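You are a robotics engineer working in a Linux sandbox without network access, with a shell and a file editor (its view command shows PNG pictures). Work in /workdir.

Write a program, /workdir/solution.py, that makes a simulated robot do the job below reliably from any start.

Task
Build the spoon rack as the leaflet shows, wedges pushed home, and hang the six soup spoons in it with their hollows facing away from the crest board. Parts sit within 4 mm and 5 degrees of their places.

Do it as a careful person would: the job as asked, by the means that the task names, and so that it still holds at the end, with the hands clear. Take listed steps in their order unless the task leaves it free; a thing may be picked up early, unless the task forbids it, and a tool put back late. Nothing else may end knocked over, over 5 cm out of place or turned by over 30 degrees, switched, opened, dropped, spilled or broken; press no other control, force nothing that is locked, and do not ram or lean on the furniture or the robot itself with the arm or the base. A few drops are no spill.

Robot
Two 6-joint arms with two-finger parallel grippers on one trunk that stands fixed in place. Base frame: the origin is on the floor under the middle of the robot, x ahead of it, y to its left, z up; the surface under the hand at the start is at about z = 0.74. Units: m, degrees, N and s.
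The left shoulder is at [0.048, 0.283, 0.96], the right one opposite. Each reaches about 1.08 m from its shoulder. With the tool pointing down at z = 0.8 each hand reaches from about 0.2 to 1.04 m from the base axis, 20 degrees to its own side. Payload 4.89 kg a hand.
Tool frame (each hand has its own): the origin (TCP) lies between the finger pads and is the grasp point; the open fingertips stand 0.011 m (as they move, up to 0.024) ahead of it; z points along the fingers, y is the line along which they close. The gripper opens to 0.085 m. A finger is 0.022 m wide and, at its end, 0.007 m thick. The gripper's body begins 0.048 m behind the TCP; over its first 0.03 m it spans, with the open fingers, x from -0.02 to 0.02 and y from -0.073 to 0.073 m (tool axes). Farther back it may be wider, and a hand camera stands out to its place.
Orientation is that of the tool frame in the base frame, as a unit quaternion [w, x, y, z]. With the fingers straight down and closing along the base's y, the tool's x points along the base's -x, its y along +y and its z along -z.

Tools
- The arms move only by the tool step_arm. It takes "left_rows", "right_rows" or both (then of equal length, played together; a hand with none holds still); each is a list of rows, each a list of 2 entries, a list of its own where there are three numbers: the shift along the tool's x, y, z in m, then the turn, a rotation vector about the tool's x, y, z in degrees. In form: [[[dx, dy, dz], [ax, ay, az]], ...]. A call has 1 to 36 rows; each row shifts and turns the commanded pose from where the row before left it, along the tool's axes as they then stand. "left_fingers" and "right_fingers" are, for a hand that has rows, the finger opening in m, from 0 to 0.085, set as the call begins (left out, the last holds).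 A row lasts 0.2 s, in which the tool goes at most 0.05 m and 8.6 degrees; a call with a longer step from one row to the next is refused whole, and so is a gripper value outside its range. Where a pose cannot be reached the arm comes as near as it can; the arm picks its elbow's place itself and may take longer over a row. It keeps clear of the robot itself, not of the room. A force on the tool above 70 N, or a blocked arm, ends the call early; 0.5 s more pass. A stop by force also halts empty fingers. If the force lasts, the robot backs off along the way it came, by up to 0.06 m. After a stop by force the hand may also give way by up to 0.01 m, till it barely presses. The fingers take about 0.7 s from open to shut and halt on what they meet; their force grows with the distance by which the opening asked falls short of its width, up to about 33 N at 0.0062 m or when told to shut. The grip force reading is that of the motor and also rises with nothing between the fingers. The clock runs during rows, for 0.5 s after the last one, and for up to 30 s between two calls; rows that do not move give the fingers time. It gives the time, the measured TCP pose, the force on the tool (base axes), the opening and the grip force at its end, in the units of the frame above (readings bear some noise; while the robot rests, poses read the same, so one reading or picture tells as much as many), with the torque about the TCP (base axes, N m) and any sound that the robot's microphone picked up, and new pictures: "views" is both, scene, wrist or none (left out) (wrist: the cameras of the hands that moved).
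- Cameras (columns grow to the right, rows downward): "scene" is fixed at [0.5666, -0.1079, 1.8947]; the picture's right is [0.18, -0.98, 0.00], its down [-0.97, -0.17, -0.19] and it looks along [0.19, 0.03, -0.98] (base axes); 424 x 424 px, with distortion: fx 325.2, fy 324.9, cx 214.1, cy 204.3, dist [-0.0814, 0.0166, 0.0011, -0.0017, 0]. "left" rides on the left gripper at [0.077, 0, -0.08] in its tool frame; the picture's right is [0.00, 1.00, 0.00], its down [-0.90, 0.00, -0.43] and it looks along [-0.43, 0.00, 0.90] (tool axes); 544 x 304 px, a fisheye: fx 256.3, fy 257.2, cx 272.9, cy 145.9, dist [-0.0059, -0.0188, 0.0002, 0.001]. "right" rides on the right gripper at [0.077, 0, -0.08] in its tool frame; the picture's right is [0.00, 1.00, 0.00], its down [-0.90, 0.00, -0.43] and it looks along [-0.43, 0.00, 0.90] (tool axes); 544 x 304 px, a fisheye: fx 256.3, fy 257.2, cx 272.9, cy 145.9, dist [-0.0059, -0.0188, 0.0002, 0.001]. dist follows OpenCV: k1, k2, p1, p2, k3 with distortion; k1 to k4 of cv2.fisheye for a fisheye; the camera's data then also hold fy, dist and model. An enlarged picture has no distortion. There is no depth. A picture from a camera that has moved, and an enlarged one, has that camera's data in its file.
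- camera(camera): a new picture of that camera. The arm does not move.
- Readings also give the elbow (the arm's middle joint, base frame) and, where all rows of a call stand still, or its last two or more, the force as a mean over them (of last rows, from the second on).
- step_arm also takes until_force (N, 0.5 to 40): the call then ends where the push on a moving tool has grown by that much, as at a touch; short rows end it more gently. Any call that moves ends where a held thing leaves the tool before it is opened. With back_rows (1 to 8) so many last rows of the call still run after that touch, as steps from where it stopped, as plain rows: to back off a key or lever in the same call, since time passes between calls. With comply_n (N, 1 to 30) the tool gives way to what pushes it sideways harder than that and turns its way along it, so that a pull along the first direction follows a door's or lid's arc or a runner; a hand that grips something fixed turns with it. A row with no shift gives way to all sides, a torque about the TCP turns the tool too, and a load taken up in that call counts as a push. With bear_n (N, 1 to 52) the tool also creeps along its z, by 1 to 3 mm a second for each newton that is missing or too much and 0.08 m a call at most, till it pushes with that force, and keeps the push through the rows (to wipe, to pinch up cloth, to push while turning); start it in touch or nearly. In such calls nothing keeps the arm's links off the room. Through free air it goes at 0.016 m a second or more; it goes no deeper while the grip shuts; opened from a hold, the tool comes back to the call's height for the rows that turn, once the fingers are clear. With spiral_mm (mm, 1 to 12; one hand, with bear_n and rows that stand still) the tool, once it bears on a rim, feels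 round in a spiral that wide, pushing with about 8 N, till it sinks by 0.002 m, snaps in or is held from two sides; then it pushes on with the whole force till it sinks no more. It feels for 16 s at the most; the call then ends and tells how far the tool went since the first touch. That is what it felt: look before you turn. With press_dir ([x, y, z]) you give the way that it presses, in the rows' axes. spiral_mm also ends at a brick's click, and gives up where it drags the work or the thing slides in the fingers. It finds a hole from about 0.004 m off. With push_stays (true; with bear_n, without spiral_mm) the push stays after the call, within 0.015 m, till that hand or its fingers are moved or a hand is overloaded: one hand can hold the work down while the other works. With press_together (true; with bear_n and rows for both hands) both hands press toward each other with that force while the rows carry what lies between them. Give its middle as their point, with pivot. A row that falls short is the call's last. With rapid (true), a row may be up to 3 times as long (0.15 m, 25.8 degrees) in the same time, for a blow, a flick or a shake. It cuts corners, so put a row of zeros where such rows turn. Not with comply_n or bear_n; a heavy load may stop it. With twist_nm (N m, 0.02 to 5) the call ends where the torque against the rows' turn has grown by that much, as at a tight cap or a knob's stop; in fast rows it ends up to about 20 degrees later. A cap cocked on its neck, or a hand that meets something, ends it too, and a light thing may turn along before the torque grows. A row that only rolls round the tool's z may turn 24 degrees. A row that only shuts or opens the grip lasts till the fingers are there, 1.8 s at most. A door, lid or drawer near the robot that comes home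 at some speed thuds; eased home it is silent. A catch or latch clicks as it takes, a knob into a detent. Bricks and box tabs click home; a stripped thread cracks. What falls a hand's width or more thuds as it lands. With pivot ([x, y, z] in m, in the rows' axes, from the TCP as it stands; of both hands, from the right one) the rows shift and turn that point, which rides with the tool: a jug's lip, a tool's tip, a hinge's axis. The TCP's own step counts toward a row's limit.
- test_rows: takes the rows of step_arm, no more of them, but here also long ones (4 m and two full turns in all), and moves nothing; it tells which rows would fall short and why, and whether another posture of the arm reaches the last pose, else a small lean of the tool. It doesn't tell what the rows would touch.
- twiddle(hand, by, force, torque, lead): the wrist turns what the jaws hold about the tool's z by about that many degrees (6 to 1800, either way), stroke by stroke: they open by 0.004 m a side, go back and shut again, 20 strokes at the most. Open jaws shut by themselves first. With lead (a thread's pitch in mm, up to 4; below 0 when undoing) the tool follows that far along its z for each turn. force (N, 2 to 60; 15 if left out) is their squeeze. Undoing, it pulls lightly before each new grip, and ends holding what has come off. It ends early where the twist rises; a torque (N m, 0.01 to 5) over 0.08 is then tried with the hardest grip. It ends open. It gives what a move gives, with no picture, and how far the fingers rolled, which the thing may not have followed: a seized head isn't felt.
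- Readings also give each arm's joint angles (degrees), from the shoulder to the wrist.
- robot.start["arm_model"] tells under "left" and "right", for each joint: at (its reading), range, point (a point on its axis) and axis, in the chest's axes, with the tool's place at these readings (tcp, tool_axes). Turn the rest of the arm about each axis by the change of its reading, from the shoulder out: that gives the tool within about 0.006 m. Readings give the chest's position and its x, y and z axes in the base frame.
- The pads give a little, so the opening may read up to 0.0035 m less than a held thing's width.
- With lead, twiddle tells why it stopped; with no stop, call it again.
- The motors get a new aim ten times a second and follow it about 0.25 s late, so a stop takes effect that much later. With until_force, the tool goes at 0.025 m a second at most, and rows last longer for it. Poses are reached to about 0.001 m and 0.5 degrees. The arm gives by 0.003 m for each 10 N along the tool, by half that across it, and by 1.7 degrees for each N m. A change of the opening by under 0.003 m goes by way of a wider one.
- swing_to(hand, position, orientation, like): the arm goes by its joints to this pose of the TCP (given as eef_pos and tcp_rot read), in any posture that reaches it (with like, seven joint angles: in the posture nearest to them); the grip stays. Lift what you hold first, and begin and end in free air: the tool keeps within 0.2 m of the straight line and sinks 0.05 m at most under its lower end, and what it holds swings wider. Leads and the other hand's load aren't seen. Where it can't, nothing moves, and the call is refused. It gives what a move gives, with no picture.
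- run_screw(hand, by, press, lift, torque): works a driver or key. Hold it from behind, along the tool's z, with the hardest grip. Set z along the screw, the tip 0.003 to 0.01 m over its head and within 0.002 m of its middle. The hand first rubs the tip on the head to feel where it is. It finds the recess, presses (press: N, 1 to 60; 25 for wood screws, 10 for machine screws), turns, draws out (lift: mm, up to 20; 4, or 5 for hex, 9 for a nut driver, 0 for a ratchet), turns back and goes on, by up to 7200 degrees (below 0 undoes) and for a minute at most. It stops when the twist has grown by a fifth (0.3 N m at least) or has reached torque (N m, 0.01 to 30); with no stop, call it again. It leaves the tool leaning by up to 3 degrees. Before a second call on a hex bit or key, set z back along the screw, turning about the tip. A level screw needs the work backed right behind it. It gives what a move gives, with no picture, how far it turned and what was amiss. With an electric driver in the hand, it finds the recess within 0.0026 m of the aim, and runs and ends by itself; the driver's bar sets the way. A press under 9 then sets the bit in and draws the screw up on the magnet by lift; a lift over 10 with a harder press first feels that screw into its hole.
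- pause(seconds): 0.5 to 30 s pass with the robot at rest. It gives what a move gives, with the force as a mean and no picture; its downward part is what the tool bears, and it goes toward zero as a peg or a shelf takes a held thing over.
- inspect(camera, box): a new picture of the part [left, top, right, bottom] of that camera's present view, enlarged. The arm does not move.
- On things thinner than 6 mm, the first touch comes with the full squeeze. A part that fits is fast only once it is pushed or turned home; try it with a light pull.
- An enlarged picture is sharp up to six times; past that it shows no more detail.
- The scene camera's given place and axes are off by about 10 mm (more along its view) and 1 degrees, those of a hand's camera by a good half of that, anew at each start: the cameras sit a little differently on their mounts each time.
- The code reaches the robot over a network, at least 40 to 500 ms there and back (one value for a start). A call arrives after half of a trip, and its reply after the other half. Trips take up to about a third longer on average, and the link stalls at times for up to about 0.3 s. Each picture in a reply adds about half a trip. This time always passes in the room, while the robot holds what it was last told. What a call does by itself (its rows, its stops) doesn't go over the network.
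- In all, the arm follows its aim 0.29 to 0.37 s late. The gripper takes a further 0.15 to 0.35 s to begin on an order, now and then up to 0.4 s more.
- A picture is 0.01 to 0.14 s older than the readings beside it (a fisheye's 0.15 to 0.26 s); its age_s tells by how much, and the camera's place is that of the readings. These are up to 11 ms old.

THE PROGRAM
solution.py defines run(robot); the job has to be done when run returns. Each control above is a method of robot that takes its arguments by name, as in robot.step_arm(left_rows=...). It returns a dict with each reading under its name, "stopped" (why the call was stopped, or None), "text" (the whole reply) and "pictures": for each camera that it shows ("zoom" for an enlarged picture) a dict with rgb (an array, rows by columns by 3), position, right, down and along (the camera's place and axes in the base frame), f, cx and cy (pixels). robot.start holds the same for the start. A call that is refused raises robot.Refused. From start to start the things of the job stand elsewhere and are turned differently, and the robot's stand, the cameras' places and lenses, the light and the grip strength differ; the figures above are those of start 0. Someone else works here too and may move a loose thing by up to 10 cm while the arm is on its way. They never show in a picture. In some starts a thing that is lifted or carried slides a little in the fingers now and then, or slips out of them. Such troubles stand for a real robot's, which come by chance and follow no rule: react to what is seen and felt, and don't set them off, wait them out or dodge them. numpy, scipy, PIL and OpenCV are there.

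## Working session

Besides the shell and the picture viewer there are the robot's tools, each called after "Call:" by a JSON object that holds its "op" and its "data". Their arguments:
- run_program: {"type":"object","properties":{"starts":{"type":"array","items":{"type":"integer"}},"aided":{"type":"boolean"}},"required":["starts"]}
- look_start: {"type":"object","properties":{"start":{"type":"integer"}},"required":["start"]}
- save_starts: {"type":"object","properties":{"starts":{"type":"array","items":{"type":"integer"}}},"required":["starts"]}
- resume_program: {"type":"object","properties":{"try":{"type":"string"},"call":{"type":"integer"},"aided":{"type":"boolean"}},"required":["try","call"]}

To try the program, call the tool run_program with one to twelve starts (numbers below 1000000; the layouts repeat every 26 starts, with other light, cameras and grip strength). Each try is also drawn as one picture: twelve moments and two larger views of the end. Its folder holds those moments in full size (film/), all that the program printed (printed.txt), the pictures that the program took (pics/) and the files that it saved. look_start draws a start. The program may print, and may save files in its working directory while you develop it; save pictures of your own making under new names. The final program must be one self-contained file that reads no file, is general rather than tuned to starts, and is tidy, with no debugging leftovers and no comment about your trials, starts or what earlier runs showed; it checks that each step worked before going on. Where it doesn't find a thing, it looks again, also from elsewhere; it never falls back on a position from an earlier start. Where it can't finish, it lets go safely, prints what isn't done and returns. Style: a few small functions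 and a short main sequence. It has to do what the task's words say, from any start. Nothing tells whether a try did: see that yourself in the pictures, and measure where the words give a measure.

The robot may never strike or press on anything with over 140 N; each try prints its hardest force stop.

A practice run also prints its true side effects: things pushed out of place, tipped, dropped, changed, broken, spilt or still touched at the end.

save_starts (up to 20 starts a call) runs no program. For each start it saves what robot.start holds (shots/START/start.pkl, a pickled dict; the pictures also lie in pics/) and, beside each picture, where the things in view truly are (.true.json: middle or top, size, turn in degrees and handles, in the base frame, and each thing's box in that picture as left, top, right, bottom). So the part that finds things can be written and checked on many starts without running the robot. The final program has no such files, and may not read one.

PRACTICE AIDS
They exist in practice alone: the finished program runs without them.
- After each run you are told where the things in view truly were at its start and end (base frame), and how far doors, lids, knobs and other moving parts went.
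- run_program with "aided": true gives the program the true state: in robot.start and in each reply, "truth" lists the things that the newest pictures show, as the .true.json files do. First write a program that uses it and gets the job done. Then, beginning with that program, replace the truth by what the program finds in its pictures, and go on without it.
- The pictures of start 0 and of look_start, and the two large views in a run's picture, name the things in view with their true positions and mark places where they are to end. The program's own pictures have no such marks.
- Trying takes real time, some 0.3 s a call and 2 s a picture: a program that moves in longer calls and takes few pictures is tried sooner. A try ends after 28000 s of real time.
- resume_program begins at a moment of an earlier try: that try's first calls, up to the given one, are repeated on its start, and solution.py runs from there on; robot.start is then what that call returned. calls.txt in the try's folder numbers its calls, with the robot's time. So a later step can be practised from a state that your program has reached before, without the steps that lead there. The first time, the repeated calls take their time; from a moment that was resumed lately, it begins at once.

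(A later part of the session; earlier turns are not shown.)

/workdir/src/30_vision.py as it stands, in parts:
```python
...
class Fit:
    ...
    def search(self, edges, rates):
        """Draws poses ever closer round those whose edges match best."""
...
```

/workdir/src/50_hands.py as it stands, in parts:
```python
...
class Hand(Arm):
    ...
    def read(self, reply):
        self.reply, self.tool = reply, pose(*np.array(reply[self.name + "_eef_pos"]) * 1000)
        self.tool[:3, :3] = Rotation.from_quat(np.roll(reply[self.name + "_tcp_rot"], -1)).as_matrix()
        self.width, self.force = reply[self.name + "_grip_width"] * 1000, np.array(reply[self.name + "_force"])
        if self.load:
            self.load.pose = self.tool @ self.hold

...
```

```bash
cd /workdir; for s in 27 39; do echo ---$s; python - <<E
L=open('runs/019_start$s/log.txt').read().split('\n')
i=[k for k,l in enumerate(L) if 'wedge did not go in' in l][0]
j=max(k for k in range(i) if L[k].startswith(' - grasp'))
print('\n'.join(l.replace("{'until_force': ","{").replace('stopped in row','STOP')[:170] for l in L[j:i+1] if 'carry z' not in l and 'fit foot' not in l).replace('(left hand): the force on the tool changed by as much','').replace('(right hand): the force on the tool changed by as muc',''))
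E
done | head -130
```

```text
---27
 - grasp wedge left w13 at[-12   0   4] lean50 tw0 bank0 cam[ 1. -0.] cost 0.8 to seat #236 cpu236
     l #237 t738 n23 open 29.0  at [181.3 870.4 791.6] err [-0.1  0.7  0. ] 0.3 F [-1.1  0.8  0.1] w28.9   
   fit wedge [88] sup 0.89 seen 51 [ 0.6 -0.4  0.1  0.1 -0.1  0.1] TRUE-belief [ 0.   0.7 -0.1] yaw -0.3 tilt 0/0 
   fit wedge [86, 87, 88] sup 0.87 seen 134 [ 1.2 -0.3 -1.4  0.8  0.   0.1] TRUE-belief [0.1 1.2 1.4] yaw -0.3 tilt 0/1 
   fit wedge [86, 87, 88] sup 0.86 seen 132 [ 0.2  0.7 -0.  -0.   0.  -0.1] TRUE-belief [-0.1  0.6  0. ] yaw -0.2 tilt 0/0 
     l #239 t741 n7  {5} at [173.2 851.  774.2] err [-0.3  0.5 -0.5] 0.3 F [-0.6 -0.4  0. ] w28.9   
     l #240 t743 n5  {5} at [169.9 840.4 765.4] err [ 0.4 -0.1 -0.3] 0.3 F [-0.6 -0.5  0.8] w28.9   
     l #241 t744 n1 open 0.0  at [169.9 840.4 765.4] err [ 0.4 -0.1 -0.3] 0.3 F [0.5 0.  0.3] w13.8   
     l #242 t746 n6   at [169.8 840.1 798.9] err [ 0.3 -0.4 -0.8] 0.4 F [-0.3  0.  -0.6] w13.8   
 - insert  #242 cpu237
     l #243 t753 n27   at [442.3 659.7 897.8] err [ 0.6 -0.2 -1.6] 0.4 F [-0.3  0.3 -0.5] w13.8   
 - peck 0 0 #243 cpu237
   fit wedge [89] sup 0.80 seen 32 [-0.7  0.  -2.   0.1  1.2 -0.2] TRUE-belief [ 0.6 -0.9 -2. ] yaw 0.6 tilt 0/1 
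   fit wedge [89] sup 0.84 seen 29 [-3.7  0.   0.6  0.1  4.5 -0.3] TRUE-belief [-0.3 -0.3  0.1] yaw 0.5 tilt 0/5 
     l #245 t757 n7  {5} at [462.6 646.3 889.7] err [ 0.3 -0.3 -0.5] 0.2 F [-0.5 -0.1 -0.7] w13.8   
     l #246 t758 n12  {1.5} at [462.5 646.6 888.4] err [ 0.2 -0.   0.2] 0.2 F [0.8 0.1 0.2] w13.8 STOP 6   
     l #247 t761 n10  {3} at [474.2 639.  888.3] err [ 0.1 -0.1  0.1] 0.2 F [0.2 0.1 0.2] w13.8   
     l #248 t763 n9  {3} at [478.3 635.9 888.5] err [-0.3 -0.3  0.3] 0.2 F [-0.3  1.6  0. ] w13.8 STOP 5   
     l #249 t765 n5   at [457.7 649.  889. ] err [-0.7 -0.1  0.8] 0.3 F [-0.6  0.  -0.6] w13.8   
 - peck 0.0 1.4 #249 cpu238
   fit wedge [90] sup 0.69 seen 30 [ 0.2  0.  -0.6 -0.   1.3 -0.1] TRUE-belief [ 1.2 -0.6 -2.5] yaw -0.4 tilt 1/1 
   fit wedge [90] sup 0.81 seen 29 [ 1.4 -0.1 -2.4  0.   2.   0.2] TRUE-belief [ 1.4 -0.8 -5. ] yaw -0.2 tilt 1/2 
     l #251 t767 n2  {5} at [462.8 643.8 887. ] err [-0.5 -0.1  0.9] 0.3 F [-2.   0.4  3.4] w13.8   
     l #252 t770 n12  {1.5} at [462.5 644.2 880.6] err [-0.8  0.3  0.5] 0.4 F [-0.2  0.7  2.6] w13.8   
     l #253 t772 n10  {3} at [464.9 642.8 880.7] err [ 0.  -0.1  0.6] 0.4 F [-0.4  0.5  0.4] w13.8 STOP 4   
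     l #254 t773 n2   at [458.5 647.1 880. ] err [ 0.4 -0.1 -0.1] 0.4 F [0.4 0.4 0.1] w13.8   
 - peck -0.0 -1.4 #254 cpu238
   fit wedge [91] sup 0.74 seen 30 [ 0.4  0.1 -1.2 -0.3  1.1 -0. ] TRUE-belief [0.1 0.4 2.3] yaw 0.5 tilt 19/1 
   fit wedge [91] sup 0.79 seen 29 [-0.6  0.1 -1.9 -0.3  3.9  0.1] TRUE-belief [0.5 0.2 1.2] yaw 0.6 tilt 19/4 
     l #256 t776 n3  {5} at [465.1 645.7 886.4] err [ 0.2 -0.2  0.4] 0.2 F [0.9 0.5 1.2] w13.8   
     l #257 t779 n12  {1.5} at [465.3 645.8 881.1] err [ 0.4 -0.1  0.1] 0.2 F [-0.6 -0.5  0.5] w13.8 STOP 11 (left hand): the force on the tool changed by as muc  
     l #258 t781 n10  {3} at [468.3 643.5 882.3] err [-0.2 -0.2  1.3] 0.2 F [-0.6  0.3  0.1] w13.8 STOP 6   
     l #259 t782 n2   at [460.3 648.9 881.1] err [-0.3  0.2  0.1] 0.2 F [0.2 0.9 0.4] w13.8   
 - peck 0.0 2.8 #259 cpu239
   fit wedge [92] sup 0.79 seen 28 [ 0.7  0.  -2.2  0.3  2.4 -0.4] TRUE-belief [ 0.2 -0.5 -1.4] yaw 0.1 tilt 17/2 
   fit wedge [92] sup 0.90 seen 29 [ 0.8  0.1 -2.9  0.3  3.7 -0.6] TRUE-belief [ 0.4 -0.6 -2.5] yaw -0.2 tilt 17/4 
     l #261 t785 n2  {5} at [463.4 642.  884.1] err [-0.2 -0.1  0.4] 0.2 F [-0.6 -0.1  0.5] w13.8   
     l #262 t786 n12  {1.5} at [463.4 641.9 882.1] err [-0.2 -0.2 -0.1] 0.2 F [ 0.3  0.1 -0.5] w13.8 STOP 6   
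     l #263 t788 n10  {3} at [466.8 640.3 882.8] err [0.  0.3 0.6] 0.2 F [ 0.5  0.6 -0.1] w13.8 STOP 5   
     l #264 t789 n2   at [459.6 645.2 881.7] err [ 0.3  0.4 -0.5] 0.2 F [ 0.  -0.2  0.2] w13.8   
 - peck -0.0 -2.8 #264 cpu240
   fit wedge [93] sup 0.74 seen 28 [-0.4  0.   0.3 -0.3 -0.9  0.3] TRUE-belief [ 0.9  0.1 -0.2] yaw 0.6 tilt 16/1 
   fit wedge [93] sup 0.92 seen 27 [-1.4 -0.2  1.3 -0.3  0.2  0.6] TRUE-belief [0.7 0.1 0.7] yaw 0.8 tilt 16/0 
     l #266 t792 n3  {5} at [466.3 646.  886.1] err [ 0.1 -0.3  0.1] 0.2 F [-0.5  0.7 -0.8] w13.8   
     l #267 t795 n12  {1.5} at [467.  645.9 882.6] err [ 0.8 -0.4  0.1] 0.2 F [-0.3  0.3 -0.3] w13.8 STOP 10 (left hand): the force on the tool changed by as muc  
     l #268 t796 n10  {3} at [469.  644.9 882.7] err [0.  0.4 0.2] 0.2 F [-1.   0.9  0.3] w13.8 STOP 4   
     l #269 t797 n2   at [462.3 648.4 881.9] err [ 0.1 -0.4 -0.6] 0.3 F [0.3 0.7 1.3] w13.8   
     l #270 t798 n2   at [448.1 657.2 893.9] err [-0.6 -0.2 -0.6] 0.1 F [ 0.8 -0.1 -0.9] w13.8   
!! TROUBLE a wedge did not go in
---39
 - grasp wedge right w13 at[-20   0  -2] lean10 tw0 bank0 cam[ 1. -0.] cost 0.0 to seat #270 cpu175
     r #271 t754 n17 open 29.0  at [ 896.6 -495.9  806.4] err [-0.8 -0.1 -0.5] 0.2 F [ 0.3 -0.4  0.4] w28.8   
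   fit wedge [79] sup 0.91 seen 43 [ 0.4  0.4 -0.2 -0.   0.  -0. ] TRUE-belief [ 0.9 -0.2  0.2] yaw -0.4 tilt 0/0 
   fit wedge [77, 78, 79] sup 0.88 seen 142 [ 0.   0.1 -0.3 -0.1 -0.   0.1] TRUE-belief [ 0.4 -0.3  0.3] yaw -0.5 tilt 0/0 
   fit wedge [77, 78, 79] sup 0.90 seen 142 [ 0.  -0.1 -0.   0.   0.   0. ] TRUE-belief [ 0.4 -0.2  0. ] yaw -0.6 tilt 0/0 
     r #273 t758 n7  {5} at [ 893.6 -494.   782.1] err [-0.1 -0.1  0.5] 0.4 F [-0.4  0.5  0.7] w28.8   
     r #274 t760 n5  {5} at [ 891.2 -492.2  767.2] err [-0.4  0.5 -0.6] 0.2 F [0.1 0.2 0.2] w28.8   
     r #275 t762 n1 open 0.0  at [ 891.2 -492.2  767.1] err [-0.4  0.5 -0.7] 0.2 F [0.2 0.5 0. ] w14.3   
     r #276 t764 n6   at [ 891.6 -492.2  800.8] err [-0.   0.5 -1. ] 0.1 F [ 0.9  0.4 -0.6] w14.3   
 - insert  #276 cpu175
     r #277 t773 n27   at [ 547.8 -703.4  950.8] err [-1.   3.  -0.3] 0.3 F [0.3 0.2 0.1] w14.3   
 - peck 0 0 #277 cpu178
   fit wedge [80] sup 0.82 seen 34 [ 0.6  0.1  0.4 -0.4 -0.6 -0.7] TRUE-belief [-0.3 -0.7  0.6] yaw -0.8 tilt 1/1 
   fit wedge [80] sup 0.82 seen 31 [ 2.5  0.  -1.9  0.1 -0.5 -0.3] TRUE-belief [-1.3 -1.8 -2. ] yaw -0.4 tilt 1/1 
     r #279 t777 n6  {5} at [ 563.2 -692.2  942.7] err [-0.7 -0.1  0.4] 0.2 F [0.  0.2 0.6] w14.3   
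     r #280 t778 n1  {5} at [ 563.3 -691.1  942.2] err [-0.7  0.   0.2] 0.3 F [-0.4 -0.1  0.4] w14.3   
     r #281 t781 n12  {1.5} at [ 563.3 -691.8  938.8] err [-0.7 -0.7 -0.2] 0.3 F [ 0.   0.2 -0.4] w14.3 STOP 10 (right hand): the force on the tool changed by as mu  
     r #282 t784 n10  {3} at [ 572.9 -682.7  938.7] err [ 0.5 -0.4 -0.3] 0.3 F [ 0.2 -0.4  0.8] w14.3 STOP 10 (right hand): the force on the tool changed by as mu  
     r #283 t786 n9  {3} at [ 573.8 -680.4  938.7] err [-0.2  0.2 -0.3] 0.3 F [0.1 0.  0.8] w14.3 STOP 4   
     r #284 t787 n4   at [ 559.7 -694.5  939.3] err [-0.6  0.4  0.3] 0.2 F [-0.5 -0.8 -0.1] w14.3   
 - peck 0.0 1.4 #284 cpu179
   fit wedge [81] sup 0.83 seen 36 [-0.9  0.   0.7 -0.2  0.9 -0.8] TRUE-belief [-0.2  0.   1.7] yaw -1.0 tilt 2/1 
   fit wedge [81] sup 0.95 seen 36 [-1.1  0.1  0.7 -0.5  1.7 -0.9] TRUE-belief [-0.3  0.1  1.4] yaw -1.1 tilt 2/2 
     r #286 t790 n2  {5} at [ 564.7 -692.   943.1] err [-0.6 -0.   0. ] 0.2 F [-0.3 -0.8  0.4] w14.3   
     r #287 t794 n12  {1.5} at [ 564.9 -692.   937.6] err [-0.4 -0.   0. ] 0.2 F [ 0.4 -0.6  0.1] w14.3 STOP 12 (right hand): the force on the tool changed by as mu  
     r #288 t797 n10  {3} at [ 573.9 -684.1  938.2] err [ 0.5 -0.5  0.6] 0.2 F [-1.8 -0.9 -0.6] w14.3 STOP 10 (right hand): the force on the tool changed by as mu  
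     r #289 t798 n10  {3} at [ 574.8 -683.2  938.7] err [ 0.4 -0.6  1.1] 0.2 F [ 0.2 -1.1 -0.6] w14.3 STOP 3   
     r #290 t800 n3   at [ 561.7 -696.2  938.5] err [-0.4 -0.8  0.9] 0.1 F [-0.1 -0.1  0.4] w14.3   
 - peck -0.0 -1.4 #290 cpu179
   fit wedge [82] sup 0.76 seen 35 [-0.9 -0.  -0.5 -0.4  1.5  0.8] TRUE-belief [ 0.  -0.   1.8] yaw -1.5 tilt 4/1 
   fit wedge [82] sup 0.82 seen 33 [-1.3  0.  -1.4 -0.5  4.3  0.8] TRUE-belief [-0.4 -0.3 -0.1] yaw -1.5 tilt 4/4 
     r #292 t803 n3  {5} at [ 566.5 -686.5  942.8] err [-0.1  0.2  0.9] 0.5 F [ 0.4 -0.3 -1.1] w14.3   
     r #293 t804 n1  {5} at [ 566.5 -687.7  942.7] err [ 0.2 -0.3  0.8] 0.3 F [ 0.1  0.3 -0.5] w14.3   
     r #294 t807 n12  {1.5} at [ 566.7 -687.6  938. ] err [ 0.4 -0.2  0.1] 0.3 F [0.1 0.  0.3] w14.3 STOP 12 (right hand): the force on the tool changed by as mu  
     r #295 t810 n10  {3} at [ 574.  -679.7  938.3] err [ 0.3 -0.1  0.4] 0.1 F [-1.1 -0.9 -0.3] w14.3 STOP 10 (right hand): the force on the tool changed by as mu  
     r #296 t812 n10  {3} at [ 575.7 -678.3  938.2] err [ 0.4 -0.4  0.3] 0.1 F [ 0.2 -1.3 -0.7] w14.3 STOP 4   
     r #297 t814 n4   at [ 562.9 -692.   937.9] err [ 0.2 -0.7 -0. ] 0.1 F [ 0.2 -0.9 -0.2] w14.3   
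 - peck 0.0 2.8 #297 cpu180
   fit wedge [83] sup 0.76 seen 36 [-0.6 -0.  -0.1 -0.1  1.4  0.1] TRUE-belief [-0.5 -0.4  2.2] yaw -1.7 tilt 5/2 
   fit wedge [83] sup 0.86 seen 34 [-1.5 -0.1 -0.3 -0.1  4.9  0.3] TRUE-belief [-0.8 -0.6  0.8] yaw -1.4 tilt 5/5 
     r #299 t817 n3  {5} at [ 571.7 -688.1  943.2] err [ 0.1 -0.6  0.5] 0.1 F [ 0.9 -0.6 -0.8] w14.3   
     r #300 t820 n12  {1.5} at [ 571.6 -688.2  937.9] err [-0.  -0.7  0.2] 0.1 F [-0.8  0.3  0. ] w14.3 STOP 12 (right hand): the force on the tool changed by as mu  
     r #301 t823 n10  {3} at [ 578.5 -680.3  938.6] err [0.1 0.1 0.9] 0.1 F [-1.3 -1.4  0.3] w14.3 STOP 10 (right hand): the force on the tool changed by as mu  
     r #302 t824 n10  {3} at [ 578.9 -680.2  938.6] err [ 0.2 -0.2  0.9] 0.1 F [-0.1 -2.4  0.5] w14.3 STOP 3   
     r #303 t826 n3   at [ 568.8 -691.2  938.3] err [0.7 0.1 0.6] 0.1 F [-0.5 -0.4 -1. ] w14.3   
 - peck -0.0 -2.8 #303 cpu180
   fit wedge [84] sup 0.83 seen 32 [-0.9 -0.1  0.4  0.1  1.3  0.1] TRUE-belief [ 0.4 -0.5  1.6] yaw -1.6 tilt 4/1 
   fit wedge [84] sup 0.83 seen 35 [-0.9 -0.  -0.4 -0.3  3.5  0. ] TRUE-belief [-0.3 -0.8 -0. ] yaw -1.6 tilt 4/3 
     r #305 t829 n3  {5} at [ 567.5 -683.7  942.7] err [-0.   0.2 -0.1] 0.3 F [ 0.2 -0.8  0.3] w14.3   
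     r #306 t832 n12  {1.5} at [ 567.2 -683.2  938. ] err [-0.3  0.7  0.2] 0.3 F [-0.4 -0.1  0.3] w14.3 STOP 12 (right hand): the force on the tool changed by as mu  
     r #307 t835 n10  {3} at [ 575.1 -676.2  938.7] err [ 0.2 -0.1  0.9] 0.3 F [-0.5 -1.2  1. ] w14.3 STOP 10 (right hand): the force on the tool changed by as mu  
     r #308 t837 n10  {3} at [ 576.2 -675.   938.9] err [ 0.3 -0.   1.1] 0.4 F [-0.8  0.1 -0.9] w14.3 STOP 4   
     r #309 t838 n3   at [ 564.3 -687.2  938.8] err [-0.1 -0.   1. ] 0.4 F [-0.6 -0.3  0.5] w14.3   
     r #310 t840 n2   at [ 553.1 -698.3  951.1] err [-0.4  0.6  1.3] 0.4 F [ 0.6 -0.3 -0.4] w14.3   
!! TROUBLE a wedge did not go in
```

```bash
cd /workdir; cat > dev/ex.py <<'E'
# ex.py run pattern [n-th] [back-to pattern] : compact excerpt of a log ending at a pattern
import sys,re
L=open('/workdir/runs/%s/log.txt'%sys.argv[1]).read().split('\n')
i=[k for k,l in enumerate(L) if re.search(sys.argv[2],l)][int(sys.argv[3]) if sys.argv[3:] else 0]
back=sys.argv[4] if sys.argv[4:] else '^ - grasp'
j,i=(i,i+int(back[1:])) if back[0]=='+' else (max(k for k in range(i) if re.search(back,L[k])),i)
for l in L[j:i+1]:
    if 'carry z' in l or ('fit foot' in l and 'F' not in sys.argv[5:]): continue
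    l=re.sub(r'stopped in row (\d+) \(\w+ hand\): the force on the tool.*',r'STOP\1',l.replace("{'until_force': ","{")); l=re.sub(r' +',' ',l).replace('[ ','[').replace('TRUE-belief','T')
    print(l[:170])
E
python dev/ex.py 019_start29 'wedge did not go' 0 | head -42; python dev/ex.py 019_start30 'wedge did not go' 0 | head -36; grep -h "TRUE rack: sh" runs/019_start39/log.txt
```

```text
 - grasp wedge right w13 at[-20 0 -2] lean10 tw0 bank0 cam[-1. 0.] cost 0.0 to seat #306 cpu225
 r #307 t844 n18 open 29.0 at [666.6 256.7 805.9] err [0.1 -2.2 -1. ] 0.4 F [0. -0.4 -0.5] w29.1 
 fit wedge [84] sup 0.53 seen 53 [0.5 0.7 0.6 -0. 0.1 -0.7] T [1.2 0.2 -0.6] yaw -4.3 tilt 90/0 
 fit wedge [82, 83, 84] sup 0.51 seen 162 [0.1 0.6 0.4 -0.1 2. -1.4] T [1. 0.5 -0.4] yaw -3.6 tilt 90/2 
 fit wedge [82, 83, 84] sup 0.41 seen 160 [0.1 0.2 0. -0. -0. -0. ] T [0.9 0.3 -0. ] yaw -3.6 tilt 90/0 
 r #309 t848 n7 {5} at [665.6 264.9 780.1] err [1. 0.5 -1.1] 0.3 F [0.4 -0.2 0.6] w29.1 
 r #310 t849 n1 {5} at [665.1 263.6 782. ] err [1.5 0.4 -0.1] 0.2 F [-0.2 0.3 0.7] w29.1 
 r #311 t850 n1 {5} at [663.8 263.2 781.8] err [0.7 0.2 0.2] 0.3 F [-0.8 0.2 -0.3] w29.1 
 r #312 t852 n5 {5} at [664.4 265.9 771. ] err [1.7 1.1 -0.1] 0.3 F [-0.7 -0.5 0.9] w29.1 STOP5
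 r #313 t854 n1 open 0.0 at [664.6 265.1 771.3] err [1.9 0.3 0.2] 0.3 F [0.8 1. 0.6] w12.0 
 r #314 t856 n6 at [662.6 264.4 805.2] err [-0.1 -0.4 0.1] 0.3 F [0.4 -0.8 0. ] w12.0 
 - insert #314 cpu225
 r #315 t863 n27 at [872.2 -253.8 956.7] err [-0.3 2.2 1.4] 0.4 F [0.2 0.7 0.2] w12.0 
 - peck 0 0 #315 cpu226
 fit wedge [85] sup 0.68 seen 28 [-1.5 -0. -1.8 0.1 -2.8 -0.3] T [0.8 -2.9 -3.7] yaw -0.6 tilt 92/3 
 fit wedge [85] sup 0.75 seen 24 [0.8 -0. -8.1 0.2 6.1 0.2] T [0.1 4.5 -5.9] yaw -0.2 tilt 92/6 
 r #317 t866 n6 {5} at [871.7 -237. 945.4] err [1.1 -0.8 1.9] 0.2 F [-0.1 0.7 -0.2] w12.0 
 r #318 t868 n1 {5} at [870.4 -236.4 945.3] err [0.6 -1.5 2.5] 0.4 F [0.7 0.6 1.3] w12.0 
 r #319 t868 n1 {5} at [870.8 -235.4 945.1] err [0.9 -1.2 2.9] 0.1 F [0.3 -1. 3.3] w12.0 
 r #320 t870 n12 {1.5} at [870.5 -235.1 943.6] err [0.6 -0.9 1.4] 0.2 F [0. -1.1 0.5] w12.0 STOP4
 r #321 t873 n10 {3} at [868.1 -221.8 944.4] err [-0.6 -1.6 2.2] 0.4 F [2.6 -0.7 0.4] w12.0 
 r #322 t874 n9 {3} at [868. -217.2 944.5] err [-0.5 -0.2 2.3] 0.3 F [-0.6 0.1 -0.5] w12.0 STOP5
 r #323 t876 n4 at [870.2 -240.9 944.7] err [-0.1 -1. 2.5] 0.3 F [0. 0. -0.6] w12.0 
 - peck 0.0 1.4 #323 cpu227
 fit wedge [86] sup 0.59 seen 28 [0.9 0. -0.4 -0.1 -1. -0.5] T [1.1 -2.1 -3. ] yaw -1.2 tilt 90/1 
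 fit wedge [86] sup 0.59 seen 28 [1.7 0. -1.8 -0.1 -0.6 -0.4] T [1. -0.9 -4. ] yaw -1.0 tilt 90/0 
 r #325 t879 n2 {5} at [869.2 -234.1 944.2] err [0.9 0.1 2.7] 0.3 F [-1.5 -1.3 2.8] w12.0 
 r #326 t880 n1 {5} at [867.7 -235.2 944.5] err [0.2 -0.2 3.1] 0.2 F [1.1 0.5 2.7] w12.0 
 r #327 t882 n12 {1.5} at [867.6 -235.6 943.5] err [0.1 -0.6 2.1] 0.4 F [-0.3 -0.7 0.5] w12.0 STOP5
 r #328 t884 n10 {3} at [866.9 -229.6 943.4] err [-0.2 -0.2 2. ] 0.4 F [-0.1 -0.2 1.1] w12.0 STOP6
 r #329 t885 n2 at [868.9 -241. 943.2] err [1. -0.8 1.8] 0.6 F [-0.5 1.1 1.5] w12.0 
 - peck -0.0 -1.4 #329 cpu227
 fit wedge [87] sup 0.49 seen 28 [0.1 -0. 0. 0.1 0.4 0. ] T [0. -1.5 -2.1] yaw -0.6 tilt 90/0 
 fit wedge [87] sup 0.59 seen 26 [3.2 -0.1 -1.2 0.2 -0.8 -0.3] T [-0.2 1.2 -3.5] yaw -0.9 tilt 90/1 
 r #331 t887 n2 {5} at [870.5 -236.5 943.3] err [0.5 -1.5 1.1] 0.4 F [-0.2 -0.7 0.7] w12.0 
 r #332 t888 n1 {5} at [870.3 -236.4 944.5] err [0. -1.8 1.8] 0.1 F [-0.1 0. 0.2] w12.0 
 r #333 t890 n1 {5} at [870.8 -235.3 944.4] err [0.1 -1. 2. ] 0.2 F [-0.2 0. 0. ] w12.0 
 r #334 t891 n12 {1.5} at [871. -235.4 943.6] err [0.3 -1.1 1.2] 0.2 F [1.2 0. 0.5] w12.0 STOP3
 r #335 t894 n10 {3} at [870.2 -222.5 943.7] err [0.4 0.1 1.3] 0.2 F [0.1 -0.7 -1.2] w12.0 STOP10
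 r #336 t895 n9 {3} at [870.4 -220.9 944. ] err [0.8 -0.1 1.6] 0.5 F [-0.2 -0.8 -0.8] w12.0 STOP3
 r #337 t897 n4 at [871.5 -239.1 943.4] err [0.4 1.5 1. ] 0.4 F [1.4 0.7 2.4] w12.0 
 - peck 0.0 2.8 #337 cpu228
 - grasp wedge left w13 at[-18 0 0] lean20 tw0 bank0 cam[-1. 0.] cost 0.1 to seat #397 cpu293
 l #398 t1169 n8 open 29.0 at [628.5 474.3 805.5] err [-0.1 0.6 -0.4] 0.2 F [-0.6 0.3 -0.3] w28.8 
 fit wedge [121] sup 0.87 seen 50 [0.2 0. 0.5 0. -0.2 -0.3] T [0.4 0. -0.5] yaw -0.0 tilt 0/0 
 fit wedge [119, 120, 121] sup 0.86 seen 168 [0.2 0. -0.1 -0.2 0.2 -0.1] T [0.5 0.1 0.1] yaw -0.2 tilt 0/0 
 fit wedge [119, 120, 121] sup 0.88 seen 168 [-0. -0. -0. -0. -0. -0.] T [0.5 0.1 0. ] yaw -0.2 tilt 0/0 
 l #400 t1173 n7 {5} at [636.3 474.9 781.1] err [-1.3 -0. -0.7] 0.2 F [-0.1 0.5 -0.1] w28.8 
 l #401 t1174 n1 {5} at [637.1 475.4 780.7] err [-1.3 0.1 -1.3] 0.3 F [-0.4 0.2 -0.5] w28.8 
 l #402 t1176 n5 {5} at [641.6 475.5 768.9] err [-1.6 -0.6 0.1] 0.2 F [1.2 0.3 0. ] w28.8 
 l #403 t1177 n1 {5} at [642.5 476.1 767.8] err [-1.3 -0.7 -0.4] 0.4 F [-0.2 -0.1 0.3] w28.8 
 l #404 t1179 n1 open 0.0 at [642.5 476. 767.7] err [-1.3 -0.8 -0.5] 0.3 F [-0.7 -0.1 -0.2] w14.6 
 l #405 t1181 n6 at [642.7 476.2 801.8] err [-1.1 -0.6 -0.4] 0.3 F [0.7 -0.7 -0.8] w14.6 
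 - insert #405 cpu294
 l #406 t1188 n28 at [849.4 145.9 951. ] err [-1.9 -0.2 -0.7] 0.3 F [-0.3 -0.1 -0.8] w14.6 
 - peck 0 0 #406 cpu295
 fit wedge [122] sup 0.93 seen 31 [-1. 0.1 0.7 -0.2 0.4 0. ] T [-0.3 1.3 1. ] yaw -0.2 tilt 1/0 
 fit wedge [122] sup 0.87 seen 34 [-0.8 0.1 1.6 -0.2 -2.2 0.3] T [-0.3 2.4 0.7] yaw 0.0 tilt 1/2 
 l #408 t1192 n6 {5} at [853.9 125.6 942.5] err [0.8 -0.8 -0.6] 0.1 F [0.8 0.7 -0.2] w14.6 
 l #409 t1193 n1 {5} at [852.6 126.5 942.7] err [0.9 -0.6 -0.7] 0.2 F [0.9 -0.5 -0.1] w14.6 
 l #410 t1196 n12 {1.5} at [852.1 127.4 937.2] err [0.4 0.3 -0.2] 0.1 F [0.2 0.2 1.8] w14.6 
 l #411 t1199 n10 {3} at [852.1 113.3 936.2] err [0.5 0.2 -1.2] 0.2 F [0.3 2.4 0.8] w14.6 
 l #412 t1200 n9 {3} at [851.8 111.9 936.4] err [0.2 0.1 -1. ] 0.2 F [1.2 0.5 0.1] w14.6 STOP4
 l #413 t1202 n4 at [851. 132.1 936.3] err [-0.7 0.6 -1.1] 0.2 F [0.8 -0.3 -0.1] w14.6 
 - peck 0.0 1.4 #413 cpu296
 fit wedge [123] sup 0.49 seen 35 [1.4 -0. -1.7 0.4 -3.2 -0. ] T [0.3 1.2 3. ] yaw 0.4 tilt 13/3 
 fit wedge [123] sup 0.79 seen 36 [5.1 -0. 0.8 0.3 -14.4 -0.4] T [0.1 2. 0.7] yaw -0.1 tilt 13/14 
 l #415 t1206 n8 {5} at [854. 121.5 944.3] err [-0.4 0.9 -1.2] 0.3 F [-0.2 -0.7 -0.4] w14.6 
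 l #416 t1207 n1 {5} at [853.8 120.1 944.5] err [-0.3 -0.1 -1. ] 0.4 F [0.6 -0.2 -0.4] w14.6 
 l #417 t1208 n1 {5} at [854.2 121.6 944.8] err [0.2 0.8 -0.6] 0.4 F [-0.5 0.6 0.1] w14.6 
 l #418 t1209 n1 {5} at [853.4 121. 944.4] err [-0.3 0.6 -0.7] 0.3 F [0. 0.1 0. ] w14.6 
 l #419 t1213 n12 {1.5} at [854.2 121.5 937.9] err [0.5 1.1 -1.2] 0.3 F [0.1 0.4 0.7] w14.6 
 l #420 t1216 n10 {3} at [853.3 107.5 938.7] err [-0.3 1.1 -0.4] 0.3 F [-0.1 -0.1 -0.2] w14.6 
 l #421 t1217 n9 {3} at [853.8 105.7 938.5] err [0.2 -0.2 -0.6] 0.3 F [-0.3 1.5 0.1] w14.6 STOP3
 l #422 t1219 n4 at [854. 125.6 938.7] err [0.2 -0.6 -0.4] 0.3 F [0.5 0.6 0. ] w14.6 
 - peck -0.0 -1.4 #422 cpu296
 fit wedge [124] sup 0.80 seen 37 [2. -0. -0.9 -0.1 -3.9 0.3] T [-0.1 1.6 1.3] yaw -0.7 tilt 4/4 
 fit wedge [124] sup 0.89 seen 37 [3. 0. -1.2 -0.3 -5.4 0.5] T [-0.1 1.2 0.4] yaw -0.5 tilt 4/6 
  TRUE rack: sh[ -0.7 -39.6  94. ] y0 t0
  TRUE rack: sh[  1.   14.8 144. ] y-180 t0 sh[ -0.7 -39.6  94. ] y0 t0
  TRUE rack: sh[  1.   14.8 144. ] y-180 t0 sh[ -0.7 -39.6  94. ] y0 t0
  TRUE rack: sh[  1.   14.8 144. ] y-180 t0 sh[ -0.7 -39.6  94. ] y0 t0
  TRUE rack: sh[  1.   14.8 144. ] y-180 t0 sh[ -0.7 -39.6  94. ] y0 t0
  TRUE rack: sh[  1.   14.8 144. ] y-180 t0 sh[ -0.7 -39.6  94. ] y0 t0
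  TRUE rack: sh[  0.5  14.1 144. ] y-180 t0 sh[  0.  -39.6  94. ] y0 t0
  TRUE rack: sh[  0.5  14.1 144. ] y-180 t0 sh[  0.  -39.6  94. ] y0 t0
  TRUE rack: sh[  0.5  14.1 144. ] y-180 t0 sh[  0.  -39.6  94. ] y0 t0
  TRUE rack: sh[  0.5  14.1 144. ] y-180 t0 sh[  0.  -39.6  94. ] y0 t0
  TRUE rack: sh[  0.5  14.1 144. ] y-180 t0 sh[  0.8 -38.9  94. ] y0 t0
  TRUE rack: sh[  0.5  14.1 144. ] y-180 t0 sh[  0.8 -38.9  94. ] y0 t0
  TRUE rack: sh[ -0.9  14.2 144. ] y-180 t0 sh[  0.  -39.6  94. ] y0 t0
  TRUE rack: sh[ -0.9  14.2 144. ] y-180 t0 sh[  0.  -39.6  94. ] y0 t0
  TRUE rack: sh[  0.5  14.1 144. ] y-180 t0 sh[  0.  -39.6  94. ] y0 t0
  TRUE rack: sh[  0.5  14.1 144. ] y-180 t0 sh[  0.  -39.6  94. ] y0 t0
  TRUE rack: sh[  0.5  14.1 144. ] y-180 t0 sh[  0.  -39.6  94. ] y0 t0
  TRUE rack: sh[  0.5  14.1 144. ] y-180 t0 sh[  0.  -39.6  94. ] y0 t0
  TRUE rack: sh[ -0.2  13.5 144. ] y-180 t0 sh[  0.  -39.6  94. ] y0 t0
  TRUE rack: sh[ -0.2  13.5 144. ] y-180 t0 sh[  0.  -39.6  94. ] y0 t0
```

```bash
cd /workdir && wc src/*.py && ls runs dev tmp | head -120
```

```text
  116   475  3598 src/10_geometry.py
  173  1372 10078 src/20_shapes.py
  253  1752 14419 src/30_vision.py
   86   851  5215 src/40_arms.py
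  253  1679 14102 src/50_hands.py
   31   255  1988 src/55_views.py
  321  2537 18569 src/60_plans.py
  188  1309 10014 src/70_survey.py
  368  2129 17150 src/80_tasks.py
   13    32   406 src/90_main.py
 1802 12391 95539 total
dev:
base0.py
build.sh
debug.py
e1.py
e2.py
e3.py
e4.py
ex.py
exp.py
fake.py
load.py
s1.py
sub.py
sum.py
truth.py
vis0.py

runs:
002_start1
004_start21
005_start4
006_start3
006_start4
007_start4
008_start4
009_start4
010_start4
011_start4
012_start4
013_start0
013_start4
013_start7
014_start0
014_start1
014_start13
014_start15
014_start16
014_start2
014_start22
014_start3
014_start5
014_start6
014_start7
014_start8
015_start0
015_start1
015_start5
016_start1
017_start10
017_start11
017_start12
017_start14
017_start17
017_start18
017_start19
017_start20
017_start21
017_start23
017_start4
017_start9
018_start11
018_start13
018_start16
018_start19
018_start2
018_start24
018_start25
018_start3
018_start5
018_start6
018_start7
018_start8
019_start26
019_start27
019_start28
019_start29
019_start30
019_start31
019_start32
019_start33
019_start35
019_start36
019_start39
019_start41

tmp:
a.png
a1.png
a16.png
a5.png
b.png
b1.py
b2.py
b3.py
b4.py
b5.py
c.png
c1.py
c10.py
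c11.py
c2.py
c3.py
c4.py
c5.py
c6.py
c7.py
c8.py
c9.py
cal.py
cal_cam.npy
cal_mix.npy
cal_tool.npy
col.py
d1.py
d2.py
d3.py
d4.py
e.py
e1.py
```

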